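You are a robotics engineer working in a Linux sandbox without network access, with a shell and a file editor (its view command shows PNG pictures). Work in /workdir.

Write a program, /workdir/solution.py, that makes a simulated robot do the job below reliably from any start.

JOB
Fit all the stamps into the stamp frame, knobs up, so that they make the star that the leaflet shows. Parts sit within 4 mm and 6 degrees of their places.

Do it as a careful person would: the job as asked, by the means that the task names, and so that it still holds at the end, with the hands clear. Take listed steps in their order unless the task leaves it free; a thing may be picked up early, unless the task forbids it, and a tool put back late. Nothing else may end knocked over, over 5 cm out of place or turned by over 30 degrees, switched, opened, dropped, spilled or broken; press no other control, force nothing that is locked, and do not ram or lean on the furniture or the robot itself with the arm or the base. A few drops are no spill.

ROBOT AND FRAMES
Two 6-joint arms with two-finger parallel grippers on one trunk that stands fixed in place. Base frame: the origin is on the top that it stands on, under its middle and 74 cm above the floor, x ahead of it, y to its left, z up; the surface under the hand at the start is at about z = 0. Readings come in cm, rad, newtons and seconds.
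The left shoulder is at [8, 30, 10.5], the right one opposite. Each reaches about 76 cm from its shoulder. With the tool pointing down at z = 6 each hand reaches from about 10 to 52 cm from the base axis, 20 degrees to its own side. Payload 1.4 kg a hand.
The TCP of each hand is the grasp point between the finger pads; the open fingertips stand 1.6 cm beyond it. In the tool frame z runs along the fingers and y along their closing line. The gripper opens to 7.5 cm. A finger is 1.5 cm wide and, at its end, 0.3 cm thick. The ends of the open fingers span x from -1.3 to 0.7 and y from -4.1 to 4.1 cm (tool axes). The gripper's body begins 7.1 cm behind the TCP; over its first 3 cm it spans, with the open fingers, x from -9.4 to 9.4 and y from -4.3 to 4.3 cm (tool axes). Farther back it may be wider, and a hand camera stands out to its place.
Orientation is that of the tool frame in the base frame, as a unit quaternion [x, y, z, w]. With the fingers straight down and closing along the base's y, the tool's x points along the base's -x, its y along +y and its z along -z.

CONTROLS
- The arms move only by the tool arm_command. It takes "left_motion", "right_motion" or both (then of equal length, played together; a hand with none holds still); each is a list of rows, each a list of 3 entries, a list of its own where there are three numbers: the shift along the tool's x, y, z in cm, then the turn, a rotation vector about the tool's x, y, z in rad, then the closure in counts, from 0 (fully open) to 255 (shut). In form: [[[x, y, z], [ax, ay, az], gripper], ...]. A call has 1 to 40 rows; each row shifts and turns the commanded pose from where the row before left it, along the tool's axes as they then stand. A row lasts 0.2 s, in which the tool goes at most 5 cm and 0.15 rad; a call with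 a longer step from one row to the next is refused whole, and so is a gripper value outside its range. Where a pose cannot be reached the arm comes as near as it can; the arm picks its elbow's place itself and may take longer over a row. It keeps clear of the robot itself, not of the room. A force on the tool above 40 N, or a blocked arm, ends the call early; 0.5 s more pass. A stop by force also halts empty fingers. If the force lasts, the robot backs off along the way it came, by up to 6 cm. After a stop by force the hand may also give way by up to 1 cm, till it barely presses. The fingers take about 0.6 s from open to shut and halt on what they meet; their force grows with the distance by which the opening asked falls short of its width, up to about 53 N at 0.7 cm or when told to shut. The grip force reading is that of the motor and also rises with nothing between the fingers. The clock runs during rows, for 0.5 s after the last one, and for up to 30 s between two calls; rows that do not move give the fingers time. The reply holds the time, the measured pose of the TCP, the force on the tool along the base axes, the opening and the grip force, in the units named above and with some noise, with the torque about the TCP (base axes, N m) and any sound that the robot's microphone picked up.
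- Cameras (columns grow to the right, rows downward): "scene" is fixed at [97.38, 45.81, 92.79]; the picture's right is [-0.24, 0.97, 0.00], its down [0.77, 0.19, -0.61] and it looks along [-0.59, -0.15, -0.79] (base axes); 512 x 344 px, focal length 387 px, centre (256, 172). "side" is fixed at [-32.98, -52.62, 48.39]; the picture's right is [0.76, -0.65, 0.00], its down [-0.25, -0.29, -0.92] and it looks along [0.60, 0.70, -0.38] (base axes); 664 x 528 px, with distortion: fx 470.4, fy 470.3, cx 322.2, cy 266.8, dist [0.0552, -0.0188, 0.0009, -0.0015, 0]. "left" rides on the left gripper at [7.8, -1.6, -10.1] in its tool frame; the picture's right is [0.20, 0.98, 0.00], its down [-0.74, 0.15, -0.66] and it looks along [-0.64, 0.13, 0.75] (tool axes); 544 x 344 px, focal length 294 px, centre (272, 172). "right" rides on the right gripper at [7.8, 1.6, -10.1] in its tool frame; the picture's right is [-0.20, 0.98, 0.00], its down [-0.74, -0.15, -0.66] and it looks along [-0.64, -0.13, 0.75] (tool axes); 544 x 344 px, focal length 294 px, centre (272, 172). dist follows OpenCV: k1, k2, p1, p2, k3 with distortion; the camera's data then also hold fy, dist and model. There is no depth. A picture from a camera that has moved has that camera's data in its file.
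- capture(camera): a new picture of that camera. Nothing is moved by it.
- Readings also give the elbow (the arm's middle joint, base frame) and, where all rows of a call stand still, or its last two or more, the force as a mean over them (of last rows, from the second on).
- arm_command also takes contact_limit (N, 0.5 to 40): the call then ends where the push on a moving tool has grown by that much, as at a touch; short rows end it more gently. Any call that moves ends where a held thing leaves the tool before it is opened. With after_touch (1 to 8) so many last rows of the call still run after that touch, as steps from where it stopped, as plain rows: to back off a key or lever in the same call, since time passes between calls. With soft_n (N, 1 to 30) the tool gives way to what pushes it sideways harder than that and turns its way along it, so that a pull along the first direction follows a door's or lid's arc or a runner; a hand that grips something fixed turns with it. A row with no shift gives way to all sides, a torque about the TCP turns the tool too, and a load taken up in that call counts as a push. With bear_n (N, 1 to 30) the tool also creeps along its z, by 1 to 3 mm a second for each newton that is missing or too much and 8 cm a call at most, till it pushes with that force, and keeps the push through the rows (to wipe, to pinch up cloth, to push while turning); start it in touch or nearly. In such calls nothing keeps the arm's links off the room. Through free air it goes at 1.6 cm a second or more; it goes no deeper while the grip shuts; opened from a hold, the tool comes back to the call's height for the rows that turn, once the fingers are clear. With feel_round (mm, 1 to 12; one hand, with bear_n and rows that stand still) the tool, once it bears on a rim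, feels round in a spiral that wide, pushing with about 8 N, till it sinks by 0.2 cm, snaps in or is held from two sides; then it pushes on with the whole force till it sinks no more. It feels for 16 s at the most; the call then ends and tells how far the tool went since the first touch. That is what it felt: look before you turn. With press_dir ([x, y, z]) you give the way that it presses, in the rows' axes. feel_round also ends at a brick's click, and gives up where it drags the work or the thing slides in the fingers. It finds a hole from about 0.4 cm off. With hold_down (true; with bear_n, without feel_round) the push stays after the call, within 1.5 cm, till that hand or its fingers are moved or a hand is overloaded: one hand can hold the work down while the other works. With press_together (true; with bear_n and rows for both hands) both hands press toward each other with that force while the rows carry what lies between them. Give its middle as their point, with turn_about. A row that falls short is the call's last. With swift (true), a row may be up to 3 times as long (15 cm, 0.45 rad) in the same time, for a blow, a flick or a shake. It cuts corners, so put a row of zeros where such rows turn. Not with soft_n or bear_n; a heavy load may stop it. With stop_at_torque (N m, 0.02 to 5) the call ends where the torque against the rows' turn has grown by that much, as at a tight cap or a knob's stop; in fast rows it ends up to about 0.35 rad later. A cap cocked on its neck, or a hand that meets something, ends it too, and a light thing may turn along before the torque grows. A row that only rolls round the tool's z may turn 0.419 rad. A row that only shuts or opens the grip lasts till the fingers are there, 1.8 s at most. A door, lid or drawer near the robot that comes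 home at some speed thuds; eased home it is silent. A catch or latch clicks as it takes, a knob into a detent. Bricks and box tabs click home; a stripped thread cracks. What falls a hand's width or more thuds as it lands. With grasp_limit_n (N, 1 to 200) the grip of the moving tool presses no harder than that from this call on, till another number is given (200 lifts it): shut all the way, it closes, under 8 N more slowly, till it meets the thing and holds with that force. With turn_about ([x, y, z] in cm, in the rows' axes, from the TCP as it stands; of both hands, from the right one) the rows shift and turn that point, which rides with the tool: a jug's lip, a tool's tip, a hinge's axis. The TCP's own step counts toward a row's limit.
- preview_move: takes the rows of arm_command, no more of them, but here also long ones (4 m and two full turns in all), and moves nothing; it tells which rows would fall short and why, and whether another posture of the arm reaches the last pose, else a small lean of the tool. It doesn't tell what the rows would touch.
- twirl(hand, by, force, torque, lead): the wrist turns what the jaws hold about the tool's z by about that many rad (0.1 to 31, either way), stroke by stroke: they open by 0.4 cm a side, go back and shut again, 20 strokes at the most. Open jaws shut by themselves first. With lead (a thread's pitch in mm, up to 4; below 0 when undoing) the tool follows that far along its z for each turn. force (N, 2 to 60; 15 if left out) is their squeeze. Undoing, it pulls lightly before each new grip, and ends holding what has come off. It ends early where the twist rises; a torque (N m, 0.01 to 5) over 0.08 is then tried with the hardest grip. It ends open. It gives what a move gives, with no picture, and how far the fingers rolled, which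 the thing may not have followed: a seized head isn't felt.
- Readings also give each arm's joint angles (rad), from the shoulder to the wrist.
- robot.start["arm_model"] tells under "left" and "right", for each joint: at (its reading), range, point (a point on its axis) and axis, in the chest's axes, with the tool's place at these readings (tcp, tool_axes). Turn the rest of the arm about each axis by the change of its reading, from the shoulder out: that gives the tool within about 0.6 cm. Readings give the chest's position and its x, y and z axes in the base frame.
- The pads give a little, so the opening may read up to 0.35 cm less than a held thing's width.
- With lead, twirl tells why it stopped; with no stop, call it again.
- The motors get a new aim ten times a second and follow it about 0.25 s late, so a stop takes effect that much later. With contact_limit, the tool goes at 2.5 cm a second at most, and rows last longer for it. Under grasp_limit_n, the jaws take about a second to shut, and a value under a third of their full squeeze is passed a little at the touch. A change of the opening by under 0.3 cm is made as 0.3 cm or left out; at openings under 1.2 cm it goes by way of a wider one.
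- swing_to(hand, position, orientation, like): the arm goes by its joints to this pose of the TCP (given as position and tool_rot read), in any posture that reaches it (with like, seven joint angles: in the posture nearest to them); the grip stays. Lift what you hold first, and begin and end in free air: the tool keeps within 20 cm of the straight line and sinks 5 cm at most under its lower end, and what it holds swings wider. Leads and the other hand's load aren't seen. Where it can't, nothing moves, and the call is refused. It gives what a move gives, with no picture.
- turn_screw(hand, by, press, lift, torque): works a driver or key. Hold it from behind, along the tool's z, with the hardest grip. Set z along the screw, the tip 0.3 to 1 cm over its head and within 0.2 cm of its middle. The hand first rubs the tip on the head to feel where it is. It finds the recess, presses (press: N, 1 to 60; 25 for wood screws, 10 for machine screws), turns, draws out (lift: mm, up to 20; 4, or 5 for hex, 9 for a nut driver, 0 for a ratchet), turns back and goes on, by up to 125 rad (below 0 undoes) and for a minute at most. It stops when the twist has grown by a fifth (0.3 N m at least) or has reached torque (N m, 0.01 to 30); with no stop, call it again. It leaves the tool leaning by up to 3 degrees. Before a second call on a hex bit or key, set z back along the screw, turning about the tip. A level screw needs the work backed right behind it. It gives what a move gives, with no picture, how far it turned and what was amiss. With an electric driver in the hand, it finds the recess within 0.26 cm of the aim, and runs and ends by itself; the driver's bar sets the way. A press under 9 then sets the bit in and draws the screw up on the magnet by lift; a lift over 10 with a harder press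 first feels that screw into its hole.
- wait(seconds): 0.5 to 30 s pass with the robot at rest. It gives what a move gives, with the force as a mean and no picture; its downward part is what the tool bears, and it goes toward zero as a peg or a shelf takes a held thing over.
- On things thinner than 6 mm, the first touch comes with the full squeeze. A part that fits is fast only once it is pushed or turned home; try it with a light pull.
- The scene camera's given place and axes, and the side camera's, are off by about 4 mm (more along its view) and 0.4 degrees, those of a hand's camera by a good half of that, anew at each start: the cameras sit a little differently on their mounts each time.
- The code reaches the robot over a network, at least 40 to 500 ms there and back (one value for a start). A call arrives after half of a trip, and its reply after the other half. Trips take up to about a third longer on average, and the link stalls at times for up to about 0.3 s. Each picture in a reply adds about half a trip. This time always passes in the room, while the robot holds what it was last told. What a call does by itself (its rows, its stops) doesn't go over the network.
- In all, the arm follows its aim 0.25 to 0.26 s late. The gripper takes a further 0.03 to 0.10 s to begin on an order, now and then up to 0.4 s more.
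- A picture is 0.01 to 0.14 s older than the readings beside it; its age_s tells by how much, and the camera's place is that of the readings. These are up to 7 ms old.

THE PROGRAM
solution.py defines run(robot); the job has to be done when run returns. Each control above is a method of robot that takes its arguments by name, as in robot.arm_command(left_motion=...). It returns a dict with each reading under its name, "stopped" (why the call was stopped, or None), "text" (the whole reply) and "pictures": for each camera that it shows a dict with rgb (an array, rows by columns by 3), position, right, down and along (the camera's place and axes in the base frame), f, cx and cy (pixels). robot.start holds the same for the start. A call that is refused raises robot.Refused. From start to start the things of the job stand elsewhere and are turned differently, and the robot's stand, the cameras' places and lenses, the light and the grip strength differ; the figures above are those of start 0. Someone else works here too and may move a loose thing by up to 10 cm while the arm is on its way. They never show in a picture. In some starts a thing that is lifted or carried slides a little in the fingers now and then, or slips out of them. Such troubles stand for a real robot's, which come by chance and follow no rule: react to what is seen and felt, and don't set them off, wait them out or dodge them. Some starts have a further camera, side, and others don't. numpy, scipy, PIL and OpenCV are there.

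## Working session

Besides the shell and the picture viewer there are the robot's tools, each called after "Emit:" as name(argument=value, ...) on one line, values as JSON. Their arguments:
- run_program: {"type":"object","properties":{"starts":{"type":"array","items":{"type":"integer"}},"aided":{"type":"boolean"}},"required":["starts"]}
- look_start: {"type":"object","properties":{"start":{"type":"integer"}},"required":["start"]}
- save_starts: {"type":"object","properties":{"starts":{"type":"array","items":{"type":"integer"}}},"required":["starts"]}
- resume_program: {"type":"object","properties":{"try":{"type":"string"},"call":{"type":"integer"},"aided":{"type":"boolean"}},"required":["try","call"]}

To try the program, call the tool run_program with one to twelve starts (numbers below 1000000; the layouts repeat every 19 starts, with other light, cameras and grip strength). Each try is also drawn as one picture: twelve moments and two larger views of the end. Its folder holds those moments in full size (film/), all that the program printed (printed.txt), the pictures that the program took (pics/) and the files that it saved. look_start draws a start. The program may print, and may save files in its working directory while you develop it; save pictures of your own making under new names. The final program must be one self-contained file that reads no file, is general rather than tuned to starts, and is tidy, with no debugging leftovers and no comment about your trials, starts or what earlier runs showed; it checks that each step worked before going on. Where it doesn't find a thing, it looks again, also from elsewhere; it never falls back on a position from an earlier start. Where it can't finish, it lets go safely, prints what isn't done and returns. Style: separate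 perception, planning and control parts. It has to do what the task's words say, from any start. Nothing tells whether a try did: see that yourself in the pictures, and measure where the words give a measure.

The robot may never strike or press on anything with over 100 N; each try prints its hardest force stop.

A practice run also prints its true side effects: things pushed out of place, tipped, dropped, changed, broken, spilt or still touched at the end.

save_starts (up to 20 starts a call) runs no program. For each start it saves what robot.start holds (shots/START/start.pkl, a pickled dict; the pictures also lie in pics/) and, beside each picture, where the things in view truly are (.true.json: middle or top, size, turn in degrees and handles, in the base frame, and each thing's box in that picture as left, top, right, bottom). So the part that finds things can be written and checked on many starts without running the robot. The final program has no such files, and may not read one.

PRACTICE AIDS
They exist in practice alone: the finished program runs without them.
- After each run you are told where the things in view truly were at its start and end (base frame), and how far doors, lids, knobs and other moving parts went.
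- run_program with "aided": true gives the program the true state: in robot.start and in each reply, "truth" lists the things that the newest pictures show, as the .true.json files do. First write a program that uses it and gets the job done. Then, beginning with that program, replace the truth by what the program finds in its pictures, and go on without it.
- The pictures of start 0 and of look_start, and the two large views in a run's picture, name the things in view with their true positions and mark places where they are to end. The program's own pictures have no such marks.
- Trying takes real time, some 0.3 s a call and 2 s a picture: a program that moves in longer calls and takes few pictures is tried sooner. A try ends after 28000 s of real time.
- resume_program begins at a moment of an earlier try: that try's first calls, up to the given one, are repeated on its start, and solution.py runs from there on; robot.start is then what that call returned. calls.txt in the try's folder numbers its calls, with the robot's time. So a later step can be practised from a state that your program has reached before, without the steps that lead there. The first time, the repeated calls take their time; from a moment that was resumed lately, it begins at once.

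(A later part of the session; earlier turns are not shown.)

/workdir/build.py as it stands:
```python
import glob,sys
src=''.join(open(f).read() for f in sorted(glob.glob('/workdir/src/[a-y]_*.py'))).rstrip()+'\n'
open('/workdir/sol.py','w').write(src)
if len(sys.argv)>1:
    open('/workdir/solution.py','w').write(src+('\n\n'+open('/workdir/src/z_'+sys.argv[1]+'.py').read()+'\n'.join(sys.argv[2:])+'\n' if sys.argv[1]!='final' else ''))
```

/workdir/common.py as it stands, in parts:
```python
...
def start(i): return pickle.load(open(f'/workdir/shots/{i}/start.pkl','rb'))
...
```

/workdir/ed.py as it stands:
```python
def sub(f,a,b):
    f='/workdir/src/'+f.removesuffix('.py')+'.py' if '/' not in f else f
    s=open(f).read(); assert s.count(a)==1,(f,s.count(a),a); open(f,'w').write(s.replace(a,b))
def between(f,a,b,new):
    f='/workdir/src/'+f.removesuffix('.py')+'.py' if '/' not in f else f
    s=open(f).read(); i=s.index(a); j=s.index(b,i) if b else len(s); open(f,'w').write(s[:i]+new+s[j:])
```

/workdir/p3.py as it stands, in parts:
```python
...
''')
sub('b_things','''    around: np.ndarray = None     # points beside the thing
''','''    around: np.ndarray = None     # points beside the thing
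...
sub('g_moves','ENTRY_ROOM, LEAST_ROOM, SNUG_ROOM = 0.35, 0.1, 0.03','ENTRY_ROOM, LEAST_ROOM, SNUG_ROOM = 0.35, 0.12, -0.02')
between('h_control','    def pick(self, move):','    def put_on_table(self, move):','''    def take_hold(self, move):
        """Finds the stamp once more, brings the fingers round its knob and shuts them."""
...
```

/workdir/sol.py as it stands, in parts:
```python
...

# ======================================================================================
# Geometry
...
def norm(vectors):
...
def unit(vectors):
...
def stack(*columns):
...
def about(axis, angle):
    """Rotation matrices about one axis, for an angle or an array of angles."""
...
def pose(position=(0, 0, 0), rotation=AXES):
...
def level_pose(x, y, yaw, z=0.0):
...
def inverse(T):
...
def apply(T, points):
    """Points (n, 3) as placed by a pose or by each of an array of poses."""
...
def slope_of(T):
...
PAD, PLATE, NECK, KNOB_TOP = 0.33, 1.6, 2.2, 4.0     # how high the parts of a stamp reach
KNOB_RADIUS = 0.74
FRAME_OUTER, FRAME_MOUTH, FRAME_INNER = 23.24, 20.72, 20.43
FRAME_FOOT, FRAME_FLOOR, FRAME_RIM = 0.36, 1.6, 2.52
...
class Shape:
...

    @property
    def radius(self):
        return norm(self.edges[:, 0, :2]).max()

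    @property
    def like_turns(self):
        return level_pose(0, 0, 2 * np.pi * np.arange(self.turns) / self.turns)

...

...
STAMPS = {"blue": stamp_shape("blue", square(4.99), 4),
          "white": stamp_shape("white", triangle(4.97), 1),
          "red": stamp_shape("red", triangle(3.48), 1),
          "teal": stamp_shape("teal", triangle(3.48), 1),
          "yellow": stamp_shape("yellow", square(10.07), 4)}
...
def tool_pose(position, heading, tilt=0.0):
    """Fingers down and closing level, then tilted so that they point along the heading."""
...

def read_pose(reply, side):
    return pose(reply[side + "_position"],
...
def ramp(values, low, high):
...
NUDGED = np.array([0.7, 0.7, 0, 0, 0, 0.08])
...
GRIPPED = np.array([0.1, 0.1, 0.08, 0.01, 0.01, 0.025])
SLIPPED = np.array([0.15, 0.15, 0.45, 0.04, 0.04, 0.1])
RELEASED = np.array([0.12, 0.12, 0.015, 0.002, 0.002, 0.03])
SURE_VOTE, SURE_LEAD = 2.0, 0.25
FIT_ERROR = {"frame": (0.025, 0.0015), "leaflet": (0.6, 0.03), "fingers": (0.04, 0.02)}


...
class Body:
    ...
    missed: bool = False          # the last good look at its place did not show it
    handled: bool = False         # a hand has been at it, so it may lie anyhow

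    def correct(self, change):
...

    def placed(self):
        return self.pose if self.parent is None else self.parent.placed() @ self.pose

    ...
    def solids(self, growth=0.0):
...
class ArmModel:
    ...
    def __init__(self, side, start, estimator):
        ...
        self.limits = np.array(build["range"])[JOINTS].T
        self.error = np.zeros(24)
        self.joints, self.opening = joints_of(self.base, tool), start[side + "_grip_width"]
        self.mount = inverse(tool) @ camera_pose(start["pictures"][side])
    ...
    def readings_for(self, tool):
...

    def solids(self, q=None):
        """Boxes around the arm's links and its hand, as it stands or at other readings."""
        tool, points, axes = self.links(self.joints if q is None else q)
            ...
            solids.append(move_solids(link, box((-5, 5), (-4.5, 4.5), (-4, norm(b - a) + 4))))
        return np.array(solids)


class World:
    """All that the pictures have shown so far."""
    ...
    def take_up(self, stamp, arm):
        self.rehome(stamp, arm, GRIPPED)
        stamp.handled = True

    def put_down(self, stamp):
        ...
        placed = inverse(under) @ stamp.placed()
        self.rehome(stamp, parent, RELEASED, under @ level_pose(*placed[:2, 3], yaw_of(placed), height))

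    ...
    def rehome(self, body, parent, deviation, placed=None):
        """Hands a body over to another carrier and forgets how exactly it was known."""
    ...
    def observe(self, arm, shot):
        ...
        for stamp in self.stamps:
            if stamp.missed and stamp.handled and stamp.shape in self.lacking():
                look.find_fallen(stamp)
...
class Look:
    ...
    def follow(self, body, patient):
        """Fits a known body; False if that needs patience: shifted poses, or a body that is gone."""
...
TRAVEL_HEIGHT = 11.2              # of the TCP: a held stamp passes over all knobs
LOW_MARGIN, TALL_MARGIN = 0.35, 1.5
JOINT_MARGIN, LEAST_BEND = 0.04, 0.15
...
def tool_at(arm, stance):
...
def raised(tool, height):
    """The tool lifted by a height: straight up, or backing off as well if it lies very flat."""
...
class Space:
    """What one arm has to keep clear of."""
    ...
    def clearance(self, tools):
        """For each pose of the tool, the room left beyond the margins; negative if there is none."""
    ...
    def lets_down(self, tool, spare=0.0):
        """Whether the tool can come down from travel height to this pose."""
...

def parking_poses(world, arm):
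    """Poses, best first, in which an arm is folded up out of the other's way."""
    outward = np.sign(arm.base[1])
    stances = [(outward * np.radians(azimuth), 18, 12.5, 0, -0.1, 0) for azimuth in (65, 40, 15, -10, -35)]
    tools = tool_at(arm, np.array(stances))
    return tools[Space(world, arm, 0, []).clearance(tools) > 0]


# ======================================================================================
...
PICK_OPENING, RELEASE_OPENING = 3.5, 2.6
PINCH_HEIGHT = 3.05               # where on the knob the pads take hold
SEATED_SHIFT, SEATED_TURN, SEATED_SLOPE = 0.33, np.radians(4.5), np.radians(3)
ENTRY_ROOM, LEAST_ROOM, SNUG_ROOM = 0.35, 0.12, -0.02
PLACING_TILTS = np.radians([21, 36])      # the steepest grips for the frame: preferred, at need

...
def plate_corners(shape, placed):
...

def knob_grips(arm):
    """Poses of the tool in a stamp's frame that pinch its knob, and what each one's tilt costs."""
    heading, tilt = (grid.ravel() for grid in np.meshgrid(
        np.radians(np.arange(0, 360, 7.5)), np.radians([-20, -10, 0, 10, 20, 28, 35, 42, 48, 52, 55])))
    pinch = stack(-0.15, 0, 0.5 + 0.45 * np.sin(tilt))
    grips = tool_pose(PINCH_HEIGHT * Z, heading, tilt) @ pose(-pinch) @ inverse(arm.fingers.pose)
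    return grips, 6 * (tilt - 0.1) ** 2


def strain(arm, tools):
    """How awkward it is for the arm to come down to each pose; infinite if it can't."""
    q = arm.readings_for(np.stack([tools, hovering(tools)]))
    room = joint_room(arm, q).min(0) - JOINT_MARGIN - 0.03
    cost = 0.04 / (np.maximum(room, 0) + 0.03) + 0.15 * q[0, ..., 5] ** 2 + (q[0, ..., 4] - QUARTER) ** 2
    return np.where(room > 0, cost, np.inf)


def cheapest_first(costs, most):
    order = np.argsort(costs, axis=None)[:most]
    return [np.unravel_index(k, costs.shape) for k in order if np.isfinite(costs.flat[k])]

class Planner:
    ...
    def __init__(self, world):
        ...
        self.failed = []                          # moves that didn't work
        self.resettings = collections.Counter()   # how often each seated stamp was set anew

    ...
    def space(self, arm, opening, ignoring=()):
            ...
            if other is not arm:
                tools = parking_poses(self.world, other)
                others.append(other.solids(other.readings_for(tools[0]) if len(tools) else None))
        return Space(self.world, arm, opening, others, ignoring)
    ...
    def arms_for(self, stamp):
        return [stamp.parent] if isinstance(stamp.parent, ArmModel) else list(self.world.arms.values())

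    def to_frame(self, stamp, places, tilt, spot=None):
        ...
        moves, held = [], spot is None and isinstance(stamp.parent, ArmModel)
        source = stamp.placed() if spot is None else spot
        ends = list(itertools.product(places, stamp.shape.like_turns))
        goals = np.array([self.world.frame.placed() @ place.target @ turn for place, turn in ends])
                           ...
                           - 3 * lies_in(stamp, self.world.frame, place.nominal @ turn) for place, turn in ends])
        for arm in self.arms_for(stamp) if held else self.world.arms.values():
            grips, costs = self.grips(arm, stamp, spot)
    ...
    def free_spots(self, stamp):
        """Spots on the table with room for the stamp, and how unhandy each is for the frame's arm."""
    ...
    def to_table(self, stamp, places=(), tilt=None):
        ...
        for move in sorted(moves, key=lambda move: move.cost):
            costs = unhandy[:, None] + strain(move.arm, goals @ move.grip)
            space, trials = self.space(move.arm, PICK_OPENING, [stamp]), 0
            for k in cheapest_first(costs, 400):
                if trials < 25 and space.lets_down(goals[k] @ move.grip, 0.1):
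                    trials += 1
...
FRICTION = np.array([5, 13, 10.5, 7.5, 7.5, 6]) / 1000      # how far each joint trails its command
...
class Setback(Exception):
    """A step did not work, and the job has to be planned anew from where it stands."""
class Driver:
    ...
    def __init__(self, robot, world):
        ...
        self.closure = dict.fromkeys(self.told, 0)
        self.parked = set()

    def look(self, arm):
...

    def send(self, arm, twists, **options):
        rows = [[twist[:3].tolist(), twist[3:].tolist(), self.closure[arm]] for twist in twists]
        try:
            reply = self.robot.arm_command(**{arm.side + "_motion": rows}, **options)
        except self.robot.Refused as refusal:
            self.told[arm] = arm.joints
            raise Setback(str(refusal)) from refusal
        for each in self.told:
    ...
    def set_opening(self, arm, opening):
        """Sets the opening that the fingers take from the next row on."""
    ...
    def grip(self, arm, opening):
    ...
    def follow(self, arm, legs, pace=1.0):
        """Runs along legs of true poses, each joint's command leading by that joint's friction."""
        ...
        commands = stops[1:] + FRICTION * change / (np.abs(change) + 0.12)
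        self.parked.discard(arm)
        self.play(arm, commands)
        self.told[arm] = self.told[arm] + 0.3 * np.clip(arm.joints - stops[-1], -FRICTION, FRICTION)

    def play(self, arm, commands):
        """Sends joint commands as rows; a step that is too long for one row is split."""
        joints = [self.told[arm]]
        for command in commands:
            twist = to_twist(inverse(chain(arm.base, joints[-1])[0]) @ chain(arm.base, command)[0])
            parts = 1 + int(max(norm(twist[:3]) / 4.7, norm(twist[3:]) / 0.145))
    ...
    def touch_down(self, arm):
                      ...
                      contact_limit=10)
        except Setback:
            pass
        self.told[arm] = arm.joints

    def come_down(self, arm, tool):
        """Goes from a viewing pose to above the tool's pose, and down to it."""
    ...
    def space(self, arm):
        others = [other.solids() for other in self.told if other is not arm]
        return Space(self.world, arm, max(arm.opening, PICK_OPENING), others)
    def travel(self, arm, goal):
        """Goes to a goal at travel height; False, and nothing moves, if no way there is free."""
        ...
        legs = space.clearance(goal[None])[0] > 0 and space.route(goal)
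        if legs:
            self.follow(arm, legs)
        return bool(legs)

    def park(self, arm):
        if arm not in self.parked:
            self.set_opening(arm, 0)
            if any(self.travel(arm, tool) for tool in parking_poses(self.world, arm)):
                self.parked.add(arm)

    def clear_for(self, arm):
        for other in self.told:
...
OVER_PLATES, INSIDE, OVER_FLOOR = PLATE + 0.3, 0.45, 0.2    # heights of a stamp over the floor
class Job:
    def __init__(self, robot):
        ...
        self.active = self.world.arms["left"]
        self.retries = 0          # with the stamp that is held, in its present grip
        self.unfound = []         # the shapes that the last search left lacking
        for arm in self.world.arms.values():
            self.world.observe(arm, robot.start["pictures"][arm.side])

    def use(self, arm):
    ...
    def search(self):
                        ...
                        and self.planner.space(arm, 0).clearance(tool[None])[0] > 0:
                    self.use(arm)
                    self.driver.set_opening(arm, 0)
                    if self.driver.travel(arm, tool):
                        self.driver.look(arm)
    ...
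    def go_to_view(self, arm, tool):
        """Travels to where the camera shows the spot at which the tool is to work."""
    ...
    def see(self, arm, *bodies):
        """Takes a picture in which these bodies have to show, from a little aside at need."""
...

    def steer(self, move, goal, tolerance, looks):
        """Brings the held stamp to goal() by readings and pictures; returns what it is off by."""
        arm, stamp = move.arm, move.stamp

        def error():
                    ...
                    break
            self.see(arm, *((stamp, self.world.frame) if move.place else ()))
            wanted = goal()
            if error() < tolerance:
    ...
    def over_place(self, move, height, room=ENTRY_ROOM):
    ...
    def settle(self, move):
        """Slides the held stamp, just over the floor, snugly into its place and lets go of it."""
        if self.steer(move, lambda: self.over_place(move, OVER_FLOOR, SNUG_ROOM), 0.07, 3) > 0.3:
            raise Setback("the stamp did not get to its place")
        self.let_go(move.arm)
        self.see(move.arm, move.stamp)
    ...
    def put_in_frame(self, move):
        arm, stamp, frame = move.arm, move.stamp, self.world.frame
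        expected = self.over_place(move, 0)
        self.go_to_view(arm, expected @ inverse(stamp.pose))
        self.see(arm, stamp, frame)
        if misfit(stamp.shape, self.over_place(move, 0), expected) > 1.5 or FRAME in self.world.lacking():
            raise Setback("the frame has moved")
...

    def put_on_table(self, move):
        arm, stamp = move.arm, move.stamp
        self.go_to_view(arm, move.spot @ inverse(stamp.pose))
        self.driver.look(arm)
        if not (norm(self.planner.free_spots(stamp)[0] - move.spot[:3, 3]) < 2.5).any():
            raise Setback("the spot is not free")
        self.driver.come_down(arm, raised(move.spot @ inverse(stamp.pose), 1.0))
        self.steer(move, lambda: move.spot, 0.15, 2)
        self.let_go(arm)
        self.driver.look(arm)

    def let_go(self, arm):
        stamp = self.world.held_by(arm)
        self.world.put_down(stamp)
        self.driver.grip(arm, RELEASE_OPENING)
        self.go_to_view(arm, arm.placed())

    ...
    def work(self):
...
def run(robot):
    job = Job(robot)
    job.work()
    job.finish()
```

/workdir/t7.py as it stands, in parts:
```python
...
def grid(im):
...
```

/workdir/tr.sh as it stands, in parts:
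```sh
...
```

View /workdir/v/a.png

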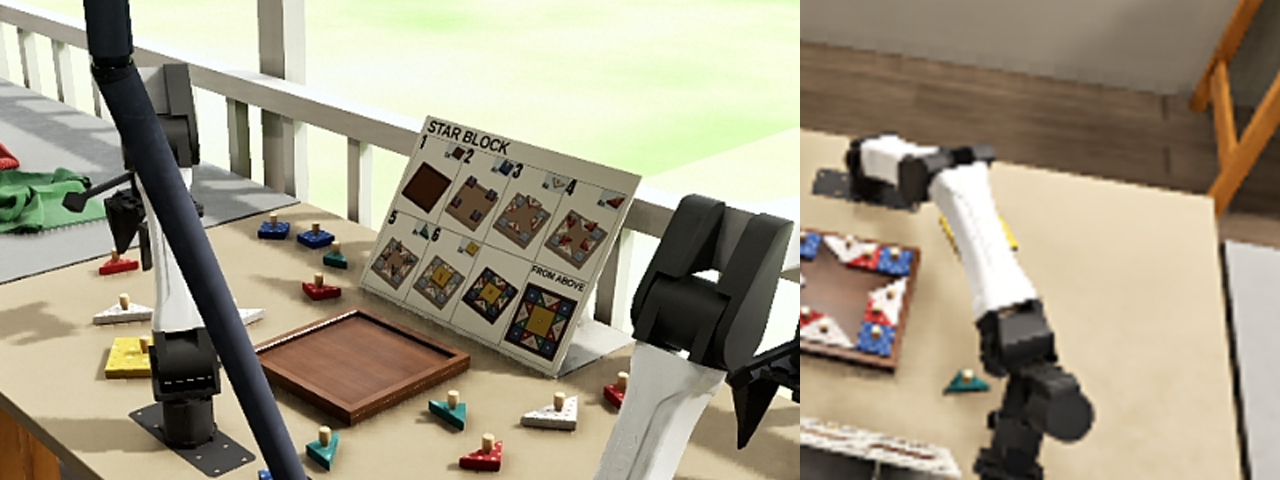

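```bash
cd /workdir && export OMP_NUM_THREADS=1; cat > e1.py <<'E'
from ed import *
# --- parking
sub('f_paths','''LOW_MARGIN, TALL_MARGIN = 0.35, 1.5''','''LOW_MARGIN, TALL_MARGIN, ARM_MARGIN = 0.35, 1.5, 3.0''')
between('f_paths','def parking_poses','# =====================================','''def parking_poses(world, arm):
    """Poses, best first, in which an arm is raised and turned out of the other's way."""
    stances = [(np.sign(arm.base[1]) * np.radians(azimuth), 22, 28, 0, -0.8, 0) for azimuth in (70, 40, 10)]
    tools = tool_at(arm, np.array(stances))
    return tools[Space(world, arm, 0, []).clearance(tools) > 0]


''')
sub('e_world','''        self.error = np.zeros(24)
''','''        self.error, self.parked = np.zeros(24), False
''')
sub('e_world','''    def solids(self, q=None):
        """Boxes around''','''    def solids(self, q=None, growth=0.0):
        """Boxes around''')
sub('e_world','''        return np.array(solids)


class World''','''        return np.array(solids) + [0, 0, 0, growth]


class World''')
sub('g_moves','''                tools = parking_poses(self.world, other)
                others.append(other.solids(other.readings_for(tools[0]) if len(tools) else None))''',
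'''                tools = [] if other.parked else parking_poses(self.world, other)
                others.append(other.solids(other.readings_for(tools[0]) if len(tools) else None, ARM_MARGIN))''')
sub('h_control','''        self.parked = set()
''','''        self.trim = dict.fromkeys(self.told, 0.0)
''')
sub('h_control','''        others = [other.solids() for other in self.told if other is not arm]''','''        others = [other.solids(growth=ARM_MARGIN) for other in self.told if other is not arm]''')
between('h_control','    def park(self, arm)','    def clear_for','''    def park(self, arm):
        if not arm.parked:
            self.set_opening(arm, 0)
            any(self.travel(arm, tool) for tool in parking_poses(self.world, arm))
            arm.parked = True

''')
# --- trim
sub('h_control','''        self.parked.discard(arm)
        self.play(arm, commands)
        self.told[arm] = self.told[arm] + 0.3 * np.clip(arm.joints - stops[-1], -FRICTION, FRICTION)
''','''        self.play(arm, commands)
        self.set_trim(arm, self.trim[arm] + 0.3 * np.clip(arm.joints - stops[-1], -FRICTION, FRICTION))

    def set_trim(self, arm, trim):
        """Later commands make up for this much by which the joints came to rest off their aims."""
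        trim = np.clip(trim, -1.2 * FRICTION, 1.2 * FRICTION)
        self.told[arm], self.trim[arm] = self.told[arm] + trim - self.trim[arm], trim
''')
sub('h_control','''        self.parked.discard(arm)
        try:''','''        try:''')
sub('h_control','''        except Setback:
            pass
        self.told[arm] = arm.joints
''','''        except Setback:
            pass
        self.start_afresh(arm)
''')
sub('h_control','''            self.told[arm] = arm.joints
            raise Setback(str(refusal)) from refusal''','''            self.start_afresh(arm)
            raise Setback(str(refusal)) from refusal''')
sub('h_control','''            self.told[arm] = arm.joints
            raise Setback(reply''','''            self.start_afresh(arm)
            raise Setback(reply''')
sub('h_control','''    def send(self, arm, twists, **options):
        rows = [[twist[:3].tolist(), twist[3:].tolist(), self.closure[arm]] for twist in twists]
''','''    def start_afresh(self, arm):
        """After a stop, the next rows count from where the arm stands."""
        self.told[arm], self.trim[arm] = arm.joints, 0.0

    def send(self, arm, twists, **options):
        rows = [[twist[:3].tolist(), twist[3:].tolist(), self.closure[arm]] for twist in twists]
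        arm.parked = False
''')
sub('h_control','''        if legs:
            self.follow(arm, legs)''','''        if legs:
            self.set_trim(arm, self.trim[arm] / 2)
            self.trim[arm] = 0.0
            self.follow(arm, legs)''')
# --- pivot, resting, steep grips
sub('e_world','''    handled: bool = False         # a hand has been at it, so it may lie anyhow
''','''    taken: np.ndarray = None      # its pose in the hand when a hand last took it
''')
sub('e_world','''    def placed(self):
        return self.pose if self.parent is None''','''    @property
    def pivoted(self):
        """Whether it has tipped in the fingers since it was taken."""
        return slope_of(inverse(self.taken) @ self.pose) > MOST_PIVOT

    def placed(self):
        return self.pose if self.parent is None''')
sub('e_world','''SURE_VOTE, SURE_LEAD = 2.0, 0.25
''','''SURE_VOTE, SURE_LEAD = 2.0, 0.25
MOST_PIVOT = np.radians(8)
''')
sub('e_world','''        self.rehome(stamp, arm, GRIPPED)
        stamp.handled = True
''','''        grip = inverse(stamp.placed()) @ arm.placed()
        self.rehome(stamp, arm, GRIPPED + 3 * abs(grip[2, 1]) * SLIPPED, arm.placed() @ inverse(squared(grip)))
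        stamp.taken = stamp.pose
''')
sub('e_world','stamp.missed and stamp.handled and','stamp.missed and stamp.taken is not None and')
sub('e_world','''        self.rehome(stamp, parent, RELEASED, under @''','''        self.rehome(stamp, parent, RELEASED + slope_of(placed) * NUDGED,
                    under @''')
sub('b_things','''KNOB_RADIUS = 0.74
''','''KNOB_RADIUS, KNOB_MIDDLE = 0.74, 3.05
''')
sub('c_robot','''def read_pose(''','''def squared(grip):
    """The tool's pose in a stamp's frame once the closing pads have stood the knob up between them."""
    turn = about(unit(np.cross(Z, grip[:3, 1])), np.arcsin(grip[2, 1]))
    return pose(KNOB_MIDDLE * Z, turn) @ pose(-KNOB_MIDDLE * Z) @ grip


def read_pose(''')
sub('g_moves','''PINCH_HEIGHT = 3.05               # where on the knob the pads take hold
''','''GRIP_TILTS = np.radians([-20, -10, 0, 10, 20, 28, 35, 42, 48, 52, 55, 58, 60, 62])
RESTING_TILTS = np.radians([-20, 52])     # within these the tool can stand a stamp upright
''')
between('g_moves','def knob_grips','def strain','''def knob_grips(arm):
    """Poses of the tool in a stamp's frame that pinch its knob, and what each one's tilt costs.

    The flattest take it high up with the fingertips and are rolled, to keep the camera off the table."""
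    heading, tilt = (grid.ravel() for grid in np.meshgrid(np.radians(np.arange(0, 360, 7.5)), GRIP_TILTS))
    flat, roll = ramp(tilt, *np.radians([53, 58])), 5 * np.maximum(0, tilt - np.radians(57.8))
    pinch = stack(-0.15, 0, 0.5 + 0.45 * np.sin(tilt) + 0.2 * flat)
    grips = (tool_pose(stack(0, 0, KNOB_MIDDLE + 0.3 * flat), heading, tilt)
             @ level_pose(0, 0, np.sign(arm.mount[1, 3]) * roll) @ pose(-pinch) @ inverse(arm.fingers.pose))
    return grips, 6 * (tilt - 0.1) ** 2 + 5 * roll


def resting(shape, grip):
    """A held stamp's pose just over a spot, as upright as the tool can hold it down there."""
    tilt = np.arctan2(-grip[2, 0], -grip[2, 2])
    leaning = pose(rotation=about(grip[:3, 1], tilt - np.clip(tilt, *RESTING_TILTS)))
    return pose((0.25 - plate_corners(shape, leaning)[:, 2].min()) * Z) @ leaning


''')
sub('g_moves','''            costs = unhandy[:, None] + strain(move.arm, goals @ move.grip)
            space, trials = self.space(move.arm, PICK_OPENING, [stamp]), 0
            for k in cheapest_first(costs, 400):
                if trials < 25 and space.lets_down(goals[k] @ move.grip, 0.1):''','''            grip = squared(move.grip)
            tools = goals @ resting(stamp.shape, grip) @ grip
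            costs = unhandy[:, None] + strain(move.arm, tools)
            space, trials = self.space(move.arm, PICK_OPENING, [stamp]), 0
            for k in cheapest_first(costs, 400):
                if trials < 25 and space.lets_down(tools[k], 0.1):''')
sub('g_moves','''        source = stamp.placed() if spot is None else spot
''','''        if held and stamp.pivoted:
            return None
        source = stamp.placed() if spot is None else spot
''')
sub('g_moves','''        for arm in self.arms_for(stamp) if held else self.world.arms.values():''','''        for arm in self.arms_for(stamp) if spot is None else self.world.arms.values():''')
sub('g_moves','''        return [stamp.parent] if isinstance(stamp.parent, ArmModel) else list(self.world.arms.values())
''','''        if isinstance(stamp.parent, ArmModel):
            return [stamp.parent]
        return [arm for arm in self.world.arms.values() if self.fumbles[arm, stamp] < MOST_FUMBLES]
''')
sub('g_moves','''        self.resettings = collections''','''        self.fumbles = collections.Counter()      # how often in a row an arm did not get a stamp
        self.resettings = collections''')
sub('g_moves','''PLACING_TILTS =''','''MOST_FUMBLES = 3
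PLACING_TILTS =''')
sub('h_control','''        self.use(arm)
        driver.set_opening(arm, PICK_OPENING)
''','''        self.planner.fumbles[arm, stamp] += 1
        self.use(arm)
        driver.set_opening(arm, PICK_OPENING)
''')
sub('h_control','''        self.retries = 0

    def pick''','''        self.retries = self.planner.fumbles[arm, stamp] = 0

    def pick''')
sub('h_control','''                self.unfound = []
                raise''','''                self.unfound = []
                planner.fumbles.clear()
                raise''')
sub('h_control','''            self.see(arm, *((stamp, self.world.frame) if move.place else ()))
''','''            self.watch(move)
''')
sub('h_control','''    def steer(self''','''    def watch(self, move):
        """Takes a picture on the way down; for the frame, the stamp has to be held as it was taken."""
        self.see(move.arm, *((move.stamp, self.world.frame) if move.place else ()))
        if move.place and move.stamp.pivoted:
            raise Setback("the stamp has tipped in the fingers")

    def steer(self''')
sub('h_control','''        if self.steer(move, lambda: self.over_place(move, OVER_FLOOR, SNUG_ROOM), 0.07, 3) > 0.3:
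            raise Setback("the stamp did not get to its place")
''','''        self.steer(move, lambda: self.over_place(move, OVER_FLOOR, SNUG_ROOM), 0.07, 3)
''')
sub('h_control','''        arm, stamp, frame = move.arm, move.stamp, self.world.frame
        expected''','''        arm, stamp = move.arm, move.stamp
        expected''')
sub('h_control','''        self.see(arm, stamp, frame)
''','''        self.watch(move)
''')
between('h_control','    def put_on_table','    def let_go','''    def put_on_table(self, move):
        arm, stamp = move.arm, move.stamp

        def over_spot():
            return move.spot @ resting(stamp.shape, inverse(stamp.pose))

        self.go_to_view(arm, over_spot() @ inverse(stamp.pose))
        self.driver.look(arm)
        if not (norm(self.planner.free_spots(stamp)[0] - move.spot[:3, 3]) < 2.5).any():
            raise Setback("the spot is not free")
        self.driver.come_down(arm, raised(over_spot() @ inverse(stamp.pose), 1.0))
        self.steer(move, over_spot, 0.15, 2)
        self.let_go(arm)
        self.driver.look(arm)

''')
sub('h_control','''    job = Job(robot)
    job.work()
    job.finish()''','''    job = Job(robot)
    try:
        job.work()
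    finally:
        job.finish()''')
sub('z_dev','PINCH_HEIGHT','KNOB_MIDDLE')
E
python e1.py && python build.py dev MOST_SETBACKS=14 && python - <<'E'
from sol import *
from common import start
w=World(start(17))
for a in w.arms.values():
    g,c=knob_grips(a); G=g[-1]; S=squared(G); print(a.mount[:3,3],G[2,1],S[2,1], apply(G,a.mount[None,:3,3])[0,2], apply(S,a.mount[None,:3,3])[0,2], np.degrees(slope_of(resting(STAMPS['blue'],S))))
E
(timeout 500 python mock.py 17 0 7 1 & timeout 500 python mock.py 4 13 2 8; wait)
```

```text
[  7.85100889  -1.63209808 -10.06814855] -0.3164201184088127 -1.6647749843592346e-17 2.5130492997536376 1.9079021772562952 8.336847657257918
[  7.86114039   1.66057019 -10.0025486 ] 0.3164201184088127 1.6647749843592346e-17 2.4829097127202955 1.866632995802423 8.336847657257918
All stamps sit in their places.
4 t 515 calls 287 pics 178 cpu 7 search13 l35 r42 l10 l10
All stamps sit in their places.
17 t 551 calls 316 pics 199 cpu 9 search16 l52 l58 r10 l35 r10 l42 l35
All stamps sit in their places.
0 t 512 calls 291 pics 182 cpu 8 search11 l42 r35 l58 r0 l48
All stamps sit in their places.
13 t 570 calls 306 pics 186 cpu 17 search15 l52 r35 l20 l0 l10
All stamps sit in their places.
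7 t 478 calls 272 pics 173 cpu 7 search14 l42 r10 l52
All stamps sit in their places.
2 t 579 calls 321 pics 195 cpu 10 search13 l10 l10 l42 l10 r35 l28 r42
Setback: no way is free
All stamps sit in their places.
1 t 539 calls 306 pics 193 cpu 14 search15 l48 r10 r20 r20 l35 l52 l35
All stamps sit in their places.
8 t 623 calls 329 pics 200 cpu 12 search17 l28 l0 l10 r28 l42 l10 l10
```

Emit:
run_program(starts=[36,19,26,24,25,27])

```text
start 36: the program ran to its end; ended at 801 s after 661 calls; force stops 0; side effects: none; picture: runs/011_start36/film.png
truly, at the start (base frame, cm): stamp frame middle [33.6, 30.1, 1.3], turned -87.0 degrees; small square stamp middle [7.7, 12.7, 2.0], turned -114.0 degrees; small square stamp middle [56.8, 80.0, 2.0], turned 41.0 degrees; small square stamp middle [27.4, -10.7, 2.0], turned -107.0 degrees; small square stamp middle [60.1, 71.7, 2.0], turned -2.0 degrees; large triangle stamp middle [10.8, -14.4, 2.0], turned 21.0 degrees; large triangle stamp middle [28.6, 53.2, 2.0], turned 141.0 degrees; large triangle stamp middle [44.2, 1.2, 2.0], turned 173.0 degrees; large triangle stamp middle [17.9, 66.7, 2.0], turned -28.0 degrees; small triangle stamp middle [55.4, -1.0, 2.0], turned -112.0 degrees; small triangle stamp middle [25.9, 82.5, 2.0], turned -148.0 degrees; small triangle stamp middle [29.9, 2.1, 2.0], turned 40.0 degrees; small triangle stamp middle [46.6, 53.5, 2.0], turned -17.0 degrees; small triangle stamp middle [16.6, 14.2, 2.0], turned -94.0 degrees; small triangle stamp middle [33.1, 11.4, 2.0], turned 131.0 degrees; small triangle stamp middle [57.6, 61.4, 2.0], turned -70.0 degrees
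truly, at the end (base frame, cm): stamp frame middle [33.6, 30.1, 1.3], turned -87.0 degrees; small square stamp middle [26.3, 22.2, 3.6], turned -87.0 degrees; small square stamp middle [40.9, 38.1, 3.6], turned 3.0 degrees; small square stamp middle [41.6, 22.8, 3.6], turned -87.0 degrees; small square stamp middle [25.6, 37.5, 3.6], turned 3.0 degrees; large triangle stamp middle [33.9, 22.4, 3.6], turned 3.0 degrees; large triangle stamp middle [41.3, 30.5, 3.6], turned 92.0 degrees; large triangle stamp middle [33.3, 37.8, 3.6], turned -177.0 degrees; large triangle stamp middle [25.9, 29.9, 3.6], turned -87.0 degrees; small triangle stamp middle [41.4, 27.9, 3.6], turned 2.0 degrees; small triangle stamp middle [25.8, 32.3, 3.6], turned -177.0 degrees; small triangle stamp middle [35.9, 38.0, 3.6], turned 92.0 degrees; small triangle stamp middle [31.4, 22.3, 3.6], turned -87.0 degrees; small triangle stamp middle [30.7, 37.7, 3.6], turned 2.0 degrees; small triangle stamp middle [36.6, 22.5, 3.6], turned -177.0 degrees; small triangle stamp middle [41.2, 33.0, 3.6], turned -87.0 degrees
All stamps sit in their places.

start 19: the program ran to its end; ended at 834 s after 660 calls; force stops 0; side effects: none; picture: runs/011_start19/film.png
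truly, at the start (base frame, cm): stamp frame middle [31.3, 30.4, 1.3], turned -90.0 degrees; small square stamp middle [55.2, -7.7, 2.0], turned -1.0 degrees; small square stamp middle [47.0, 76.5, 2.0], turned 173.0 degrees; small square stamp middle [31.9, -13.7, 2.0], turned 137.0 degrees; small square stamp middle [25.0, 74.7, 2.0], turned -141.0 degrees; large triangle stamp middle [29.5, 2.0, 2.0], turned -32.0 degrees; large triangle stamp middle [29.7, 57.2, 2.0], turned -109.0 degrees; large triangle stamp middle [44.4, 5.0, 2.0], turned -54.0 degrees; large triangle stamp middle [15.9, 65.4, 2.0], turned 94.0 degrees; small triangle stamp middle [15.5, 8.6, 2.0], turned 43.0 degrees; small triangle stamp middle [62.3, 56.6, 2.0], turned -162.0 degrees; small triangle stamp middle [61.9, 2.3, 2.0], turned 69.0 degrees; small triangle stamp middle [42.1, 62.0, 2.0], turned 69.0 degrees; small triangle stamp middle [12.3, -12.0, 2.0], turned -152.0 degrees; small triangle stamp middle [32.2, 11.6, 2.0], turned -69.0 degrees; small triangle stamp middle [43.3, 52.7, 2.0], turned -25.0 degrees
truly, at the end (base frame, cm): stamp frame middle [31.3, 30.4, 1.3], turned -90.0 degrees; small square stamp middle [23.6, 38.1, 3.6], turned 180.0 degrees; small square stamp middle [39.0, 38.1, 3.6], turned -180.0 degrees; small square stamp middle [39.0, 22.7, 3.6], turned -180.0 degrees; small square stamp middle [23.7, 22.7, 3.6], turned 180.0 degrees; large triangle stamp middle [31.3, 22.7, 3.6], turned 0.0 degrees; large triangle stamp middle [31.4, 38.0, 3.6], turned 180.0 degrees; large triangle stamp middle [23.6, 30.4, 3.6], turned -90.0 degrees; large triangle stamp middle [39.0, 30.3, 3.6], turned 90.0 degrees; small triangle stamp middle [34.0, 38.1,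 3.6], turned 90.0 degrees; small triangle stamp middle [28.8, 22.7, 3.6], turned -90.0 degrees; small triangle stamp middle [23.6, 33.1, 3.6], turned 180.0 degrees; small triangle stamp middle [39.0, 27.7, 3.6], turned 0.0 degrees; small triangle stamp middle [34.0, 22.7, 3.6], turned 180.0 degrees; small triangle stamp middle [28.6, 38.1, 3.6], turned -1.0 degrees; small triangle stamp middle [39.1, 33.1, 3.6], turned -88.0 degrees
Setback: the stamp lies differently than planned
Setback: stopped in row 5 (left hand): the held thing left the tool; the commanded pose is now the measured one
Setback: the stamp lies differently than planned
All stamps sit in their places.

start 26: the program ran to its end; ended at 776 s after 644 calls; force stops 0; side effects: none; picture: runs/011_start26/film.png
truly, at the start (base frame, cm): stamp frame middle [27.2, 28.3, 1.3], turned -89.0 degrees; small square stamp middle [53.7, 3.3, 2.0], turned 159.0 degrees; small square stamp middle [35.4, 64.7, 2.0], turned -54.0 degrees; small square stamp middle [35.8, 11.8, 2.0], turned 168.0 degrees; small square stamp middle [18.0, 75.7, 2.0], turned 154.0 degrees; large triangle stamp middle [26.2, 7.8, 2.0], turned -93.0 degrees; large triangle stamp middle [34.5, 53.1, 2.0], turned -71.0 degrees; large triangle stamp middle [45.3, 9.4, 2.0], turned 82.0 degrees; large triangle stamp middle [16.8, 61.2, 2.0], turned 176.0 degrees; small triangle stamp middle [16.9, 0.2, 2.0], turned 156.0 degrees; small triangle stamp middle [44.5, 65.3, 2.0], turned 146.0 degrees; small triangle stamp middle [12.3, -10.4, 2.0], turned 118.0 degrees; small triangle stamp middle [46.1, 56.4, 2.0], turned 77.0 degrees; small triangle stamp middle [24.5, -8.6, 2.0], turned -153.0 degrees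; small triangle stamp middle [41.8, -17.1, 2.0], turned 158.0 degrees; small triangle stamp middle [65.4, 63.7, 2.0], turned 55.0 degrees
truly, at the end (base frame, cm): stamp frame middle [27.2, 28.3, 1.3], turned -89.0 degrees; small square stamp middle [19.4, 35.8, 3.6], turned -179.0 degrees; small square stamp middle [34.7, 36.2, 3.6], turned -89.0 degrees; small square stamp middle [35.1, 20.8, 3.6], turned -179.0 degrees; small square stamp middle [19.7, 20.5, 3.6], turned 92.0 degrees; large triangle stamp middle [27.6, 20.6, 3.6], turned 1.0 degrees; large triangle stamp middle [19.5, 28.2, 3.6], turned -89.0 degrees; large triangle stamp middle [27.1, 36.0, 3.6], turned -179.0 degrees; large triangle stamp middle [34.9, 28.5, 3.6], turned 91.0 degrees; small triangle stamp middle [19.5, 30.7, 3.6], turned -179.0 degrees; small triangle stamp middle [35.0, 25.8, 3.6], turned 1.0 degrees; small triangle stamp middle [24.8, 20.5, 3.6], turned -90.0 degrees; small triangle stamp middle [29.7, 36.1, 3.6], turned 90.0 degrees; small triangle stamp middle [34.8, 31.1, 3.6], turned -88.0 degrees; small triangle stamp middle [30.1, 20.7, 3.6], turned -179.0 degrees; small triangle stamp middle [19.6, 25.5, 3.6], turned 92.0 degrees
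All stamps sit in their places.

start 24: the program ran to its end; ended at 953 s after 682 calls; force stops 0; side effects: none; picture: runs/011_start24/film.png
truly, at the start (base frame, cm): stamp frame middle [35.9, 21.0, 1.3], turned -179.0 degrees; small square stamp middle [13.0, 11.5, 2.0], turned -3.0 degrees; small square stamp middle [51.3, 48.5, 2.0], turned -22.0 degrees; small square stamp middle [44.0, -31.9, 2.0], turned 137.0 degrees; small square stamp middle [16.7, 51.2, 2.0], turned 170.0 degrees; large triangle stamp middle [12.7, -7.8, 2.0], turned 95.0 degrees; large triangle stamp middle [31.0, 67.1, 2.0], turned 150.0 degrees; large triangle stamp middle [55.2, -18.5, 2.0], turned -114.0 degrees; large triangle stamp middle [44.5, 67.0, 2.0], turned -71.0 degrees; small triangle stamp middle [23.5, -16.0, 2.0], turned 29.0 degrees; small triangle stamp middle [61.3, 66.2, 2.0], turned 28.0 degrees; small triangle stamp middle [45.3, -2.2, 2.0], turned 56.0 degrees; small triangle stamp middle [40.9, 51.1, 2.0], turned 6.0 degrees; small triangle stamp middle [26.8, 1.5, 2.0], turned -80.0 degrees; small triangle stamp middle [23.2, -25.1, 2.0], turned 173.0 degrees; small triangle stamp middle [40.9, 42.8, 2.0], turned 4.0 degrees
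truly, at the end (base frame, cm): stamp frame middle [36.0, 21.0, 1.3], turned -179.0 degrees; small square stamp middle [28.5, 13.1, 3.6], turned 1.0 degrees; small square stamp middle [43.8, 13.5, 3.6], turned -89.0 degrees; small square stamp middle [28.1, 28.4, 3.6], turned -88.0 degrees; small square stamp middle [43.4, 28.7, 3.6], turned -178.0 degrees; large triangle stamp middle [35.8, 28.6, 3.6], turned -179.0 degrees; large triangle stamp middle [43.7, 21.2, 3.6], turned 91.0 degrees; large triangle stamp middle [36.2, 13.3, 3.6], turned 1.0 degrees; large triangle stamp middle [28.3, 20.8, 3.6], turned -88.0 degrees; small triangle stamp middle [38.5, 28.8, 3.6], turned 91.0 degrees; small triangle stamp middle [43.8, 18.6, 3.6], turned 1.0 degrees; small triangle stamp middle [28.3, 23.4, 3.6], turned -178.0 degrees; small triangle stamp middle [33.4, 13.2, 3.6], turned -89.0 degrees; small triangle stamp middle [43.6, 23.8, 3.6], turned -88.0 degrees; small triangle stamp middle [38.7, 13.3, 3.6], turned -179.0 degrees; small triangle stamp middle [33.2, 28.6, 3.6], turned 1.0 degrees
Setback: the stamp lies differently than planned
Setback: the stamp lies differently than planned
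Setback: no way is free
Setback: no way is free
Setback: no way is free
Setback: no way is free
Setback: no way is free
Setback: no way is free
Setback: no way is free
Setback: no way is free
Setback: no way is free
Setback: no way is free
Setback: no way is free
All stamps sit in their places.

start 25: the program ran to its end; ended at 740 s after 633 calls; force stops 0; side effects: none; picture: runs/011_start25/film.png
truly, at the start (base frame, cm): stamp frame middle [34.4, 10.4, 1.3], turned -87.0 degrees; small square stamp middle [30.6, -31.8, 2.0], turned -175.0 degrees; small square stamp middle [47.8, 53.1, 2.0], turned -69.0 degrees; small square stamp middle [4.4, -14.2, 2.0], turned -16.0 degrees; small square stamp middle [33.8, 44.1, 2.0], turned -9.0 degrees; large triangle stamp middle [25.5, -19.3, 2.0], turned -99.0 degrees; large triangle stamp middle [44.8, 31.3, 2.0], turned -110.0 degrees; large triangle stamp middle [40.1, -8.9, 2.0], turned 90.0 degrees; large triangle stamp middle [11.5, 49.0, 2.0], turned 46.0 degrees; small triangle stamp middle [44.3, -40.4, 2.0], turned -93.0 degrees; small triangle stamp middle [25.2, 60.2, 2.0], turned 123.0 degrees; small triangle stamp middle [53.4, -32.9, 2.0], turned -65.0 degrees; small triangle stamp middle [57.7, 42.3, 2.0], turned -14.0 degrees; small triangle stamp middle [35.6, -23.3, 2.0], turned 82.0 degrees; small triangle stamp middle [16.9, -16.7, 2.0], turned -7.0 degrees; small triangle stamp middle [16.1, 28.3, 2.0], turned 109.0 degrees
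truly, at the end (base frame, cm): stamp frame middle [34.4, 10.4, 1.3], turned -87.0 degrees; small square stamp middle [42.4, 3.0, 3.6], turned -87.0 degrees; small square stamp middle [41.6, 18.4, 3.6], turned -87.0 degrees; small square stamp middle [26.3, 17.6, 3.6], turned -87.0 degrees; small square stamp middle [27.1, 2.3, 3.6], turned -87.0 degrees; large triangle stamp middle [34.8, 2.7, 3.6], turned 3.0 degrees; large triangle stamp middle [34.0, 18.1, 3.6], turned -177.0 degrees; large triangle stamp middle [42.1, 10.6, 3.6], turned 93.0 degrees; large triangle stamp middle [26.8, 10.0, 3.6], turned -87.0 degrees; small triangle stamp middle [36.5, 18.2, 3.6], turned 92.0 degrees; small triangle stamp middle [42.2, 8.0, 3.6], turned 3.0 degrees; small triangle stamp middle [32.2, 2.5, 3.6], turned -88.0 degrees; small triangle stamp middle [26.5, 12.6, 3.6], turned -178.0 degrees; small triangle stamp middle [26.8, 7.3, 3.6], turned 93.0 degrees; small triangle stamp middle [41.9, 13.2, 3.6], turned -88.0 degrees; small triangle stamp middle [31.4, 17.9, 3.6], turned 2.0 degrees
Setback: the stamp lies differently than planned
Setback: stopped in row 8 (left hand): the held thing left the tool; the commanded pose is now the measured one
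All stamps sit in their places.

start 27: the program ran to its end; ended at 737 s after 597 calls; force stops 0; side effects: none; picture: runs/011_start27/film.png
truly, at the start (base frame, cm): stamp frame middle [30.2, -22.2, 1.3], turned -94.0 degrees; small square stamp middle [22.2, -48.0, 2.0], turned 169.0 degrees; small square stamp middle [57.1, 26.8, 2.0], turned 120.0 degrees; small square stamp middle [37.3, -68.8, 2.0], turned 128.0 degrees; small square stamp middle [12.2, -2.4, 2.0], turned -136.0 degrees; large triangle stamp middle [10.8, -52.9, 2.0], turned -116.0 degrees; large triangle stamp middle [41.2, 11.0, 2.0], turned 7.0 degrees; large triangle stamp middle [55.4, -50.4, 2.0], turned -149.0 degrees; large triangle stamp middle [25.0, 23.0, 2.0], turned 70.0 degrees; small triangle stamp middle [14.2, -39.9, 2.0], turned 80.0 degrees; small triangle stamp middle [39.3, 25.1, 2.0], turned 163.0 degrees; small triangle stamp middle [34.0, -49.7, 2.0], turned -26.0 degrees; small triangle stamp middle [62.7, 9.2, 2.0], turned 22.0 degrees; small triangle stamp middle [27.1, -60.9, 2.0], turned 69.0 degrees; small triangle stamp middle [51.3, -61.2, 2.0], turned -101.0 degrees; small triangle stamp middle [39.0, -2.0, 2.0], turned -165.0 degrees
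truly, at the end (base frame, cm): stamp frame middle [30.2, -22.2, 1.3], turned -94.0 degrees; small square stamp middle [23.1, -14.0, 3.6], turned -94.0 degrees; small square stamp middle [22.0, -29.3, 3.6], turned -94.0 degrees; small square stamp middle [38.4, -15.1, 3.6], turned -94.0 degrees; small square stamp middle [37.4, -30.4, 3.6], turned 87.0 degrees; large triangle stamp middle [29.8, -29.8, 3.6], turned -4.0 degrees; large triangle stamp middle [22.5, -21.5, 3.6], turned -94.0 degrees; large triangle stamp middle [37.9, -22.6, 3.6], turned 86.0 degrees; large triangle stamp middle [30.7, -14.5, 3.6], turned 176.0 degrees; small triangle stamp middle [22.8, -19.0, 3.6], turned 178.0 degrees; small triangle stamp middle [33.3, -14.6, 3.6], turned 86.0 degrees; small triangle stamp middle [37.8, -25.4, 3.6], turned -5.0 degrees; small triangle stamp middle [27.1, -29.7, 3.6], turned -95.0 degrees; small triangle stamp middle [32.4, -30.1, 3.6], turned 176.0 degrees; small triangle stamp middle [28.0, -14.3, 3.6], turned -5.0 degrees; small triangle stamp middle [22.3, -24.3, 3.6], turned 86.0 degrees
Setback: the stamp lies differently than planned
Setback: no stamp can be fetched
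Setback: no stamp can be fetched
Setback: no stamp can be fetched
Setback: no stamp can be fetched
Setback: no stamp can be fetched
Setback: no stamp can be fetched
Setback: no stamp can be fetched
Setback: no stamp can be fetched
Setback: no stamp can be fetched
Setback: no stamp can be fetched
Setback: no stamp can be fetched
Setback: no stamp can be fetched
Setback: no stamp can be fetched
Setback: no stamp can be fetched
Not in place: teal, yellow
```

```bash
cd /workdir && cat > ends.py <<'E'
# montage of the last scene pictures of runs, cropped round the frame
import sys,glob,cv2,numpy as np
tiles=[]
for r in sys.argv[1:]:
  for d in sorted(glob.glob(f'runs/{r}*')):
    im=cv2.imread(sorted(glob.glob(d+'/film/*.png'))[-1]); im=cv2.resize(im,(480,300),interpolation=cv2.INTER_AREA)
    cv2.putText(im,d[5:],(20,20),0,.6,(0,255,0),2); tiles.append(im)
while len(tiles)%3: tiles.append(0*tiles[0])
cv2.imwrite('v/a.png',np.vstack([np.hstack(tiles[i:i+3]) for i in range(0,len(tiles),3)]))
E
python ends.py 011; ./tr.sh 011_start27 | tail -24 | head -12; tail -19 runs/011_start27/trace.txt | cut -c1-90; ./tr.sh 011_start24 | grep -B1 -A1 "no way" | head -40
```

```text
[526 650s] PLACED red off [-0.01  0.05] 0.4 of 12
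[526 650s] PICK right teal#114(27.1,-61.9,0.01,-156/0.0) tilt 10 -> [ 3.39 -6.77]
[534 659s] PUT right teal#114(27.1,-61.9,6.72,-156/0.6) tilt 10 -> [ 3.39 -6.77]
[550 676s] PLACED teal off [-0. -0.] -0.1 of 13
[550 676s] PICK right teal#144(39.3,-1.1,-0.04,-30/0.1) tilt 10 -> [-6.77 -3.39]
[558 684s] PUT right teal#144(39.2,-1.0,7.97,-30/0.2) tilt 10 -> [-6.77 -3.39]
[572 699s] PLACED teal off [ 0.02 -0.01] 0.1 of 14
[572 699s] PICK right teal#96(50.2,-60.4,-0.01,33/0.0) tilt 28 -> [ 32.   -47.81]
[581 710s] PUT right teal#96(50.2,-60.5,7.66,34/0.5) tilt 28 -> [-3.39  6.77]
[596 725s] PLACED teal off [-0.04 -0.03] -0.0 of 15
[596 725s] SETBACK no stamp can be fetched
[596 725s] SETBACK no stamp can be fetched
[597 737s 1019] frame#162(29.9,-22.2,0.01,-4/0.0)
[597 737s 1019] leaflet#156(52.0,-17.8,0.02,3/0.2)
[597 737s 1019] blue#72(21.8,-29.4,1.61,176/0.0)
[597 737s 1019] red#78(33.8,-15.5,1.60,-140/0.0)
[597 737s 1019] blue#84(22.8,-14.0,1.61,176/0.0)
[597 737s 1019] red#90(36.6,-26.2,1.61,130/0.1)
[597 737s 1019] teal#96(27.0,-15.1,1.60,131/0.0)
[597 737s 1019] white#102(29.4,-30.7,1.62,-4/0.1)
[597 737s 1019] red#108(23.3,-18.2,1.61,-48/0.0)
[597 737s 1019] teal#114(32.9,-29.4,1.61,-49/0.0)
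[597 737s 1019] blue#120(38.2,-15.2,1.60,176/0.1)
[597 737s 1019] teal#126(47.8,-74.2,-0.01,-44/0.1)
[597 737s 1019] white#132(30.5,-13.7,1.61,176/0.1)
[597 737s 1019] white#138(21.5,-21.5,1.61,-94/0.1)
[597 737s 1019] teal#144(22.8,-25.2,1.61,-139/0.0)
[597 737s 1019] yellow#150(27.5,2.9,0.01,17/0.0)
[597 737s 1019] white#168(38.4,-22.7,1.61,86/0.2)
[597 737s 1019] blue#174(37.0,-30.4,1.60,-94/0.1)
[597 737s 1019] red#180(26.0,-28.8,1.61,40/0.1)
[128 192s] RELAY right blue#96(42.7,-32.3,7.30,47/0.6) tilt 20 -> [12.    5.17]
[128 192s] SETBACK no way is free
[130 197s] RELAY right blue#96(42.8,-32.3,7.73,47/0.6) tilt 20 -> [16.   11.16]
[130 197s] SETBACK no way is free
[132 204s] RELAY right blue#96(42.8,-32.3,7.73,47/0.7) tilt 20 -> [20.   -8.84]
[132 204s] SETBACK no way is free
[134 209s] RELAY right blue#96(42.8,-32.2,7.72,47/0.7) tilt 20 -> [12.    9.16]
[134 209s] SETBACK no way is free
[136 215s] RELAY right blue#96(42.9,-32.2,7.71,47/0.7) tilt 20 -> [34.   -6.83]
[136 215s] SETBACK no way is free
[138 220s] RELAY right blue#96(42.9,-32.2,7.72,48/0.7) tilt 20 -> [12.    3.17]
[138 220s] SETBACK no way is free
[140 226s] RELAY right blue#96(42.9,-32.1,7.72,48/0.8) tilt 19 -> [28.   -4.83]
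[140 226s] SETBACK no way is free
[142 231s] RELAY right blue#96(43.0,-32.1,7.75,48/0.8) tilt 19 -> [18.   17.17]
[142 231s] SETBACK no way is free
[144 238s] RELAY right blue#96(43.0,-32.1,7.82,48/0.9) tilt 19 -> [20.   -6.83]
[144 238s] SETBACK no way is free
[146 243s] RELAY right blue#96(43.1,-32.1,7.83,48/0.9) tilt 19 -> [18.    7.17]
[146 243s] SETBACK no way is free
[148 248s] RELAY right blue#96(43.2,-32.1,7.77,48/1.0) tilt 19 -> [38.   -8.83]
[148 248s] SETBACK no way is free
[150 253s] RELAY right blue#96(43.2,-32.0,7.70,48/1.0) tilt 19 -> [ 26.   -10.83]
```

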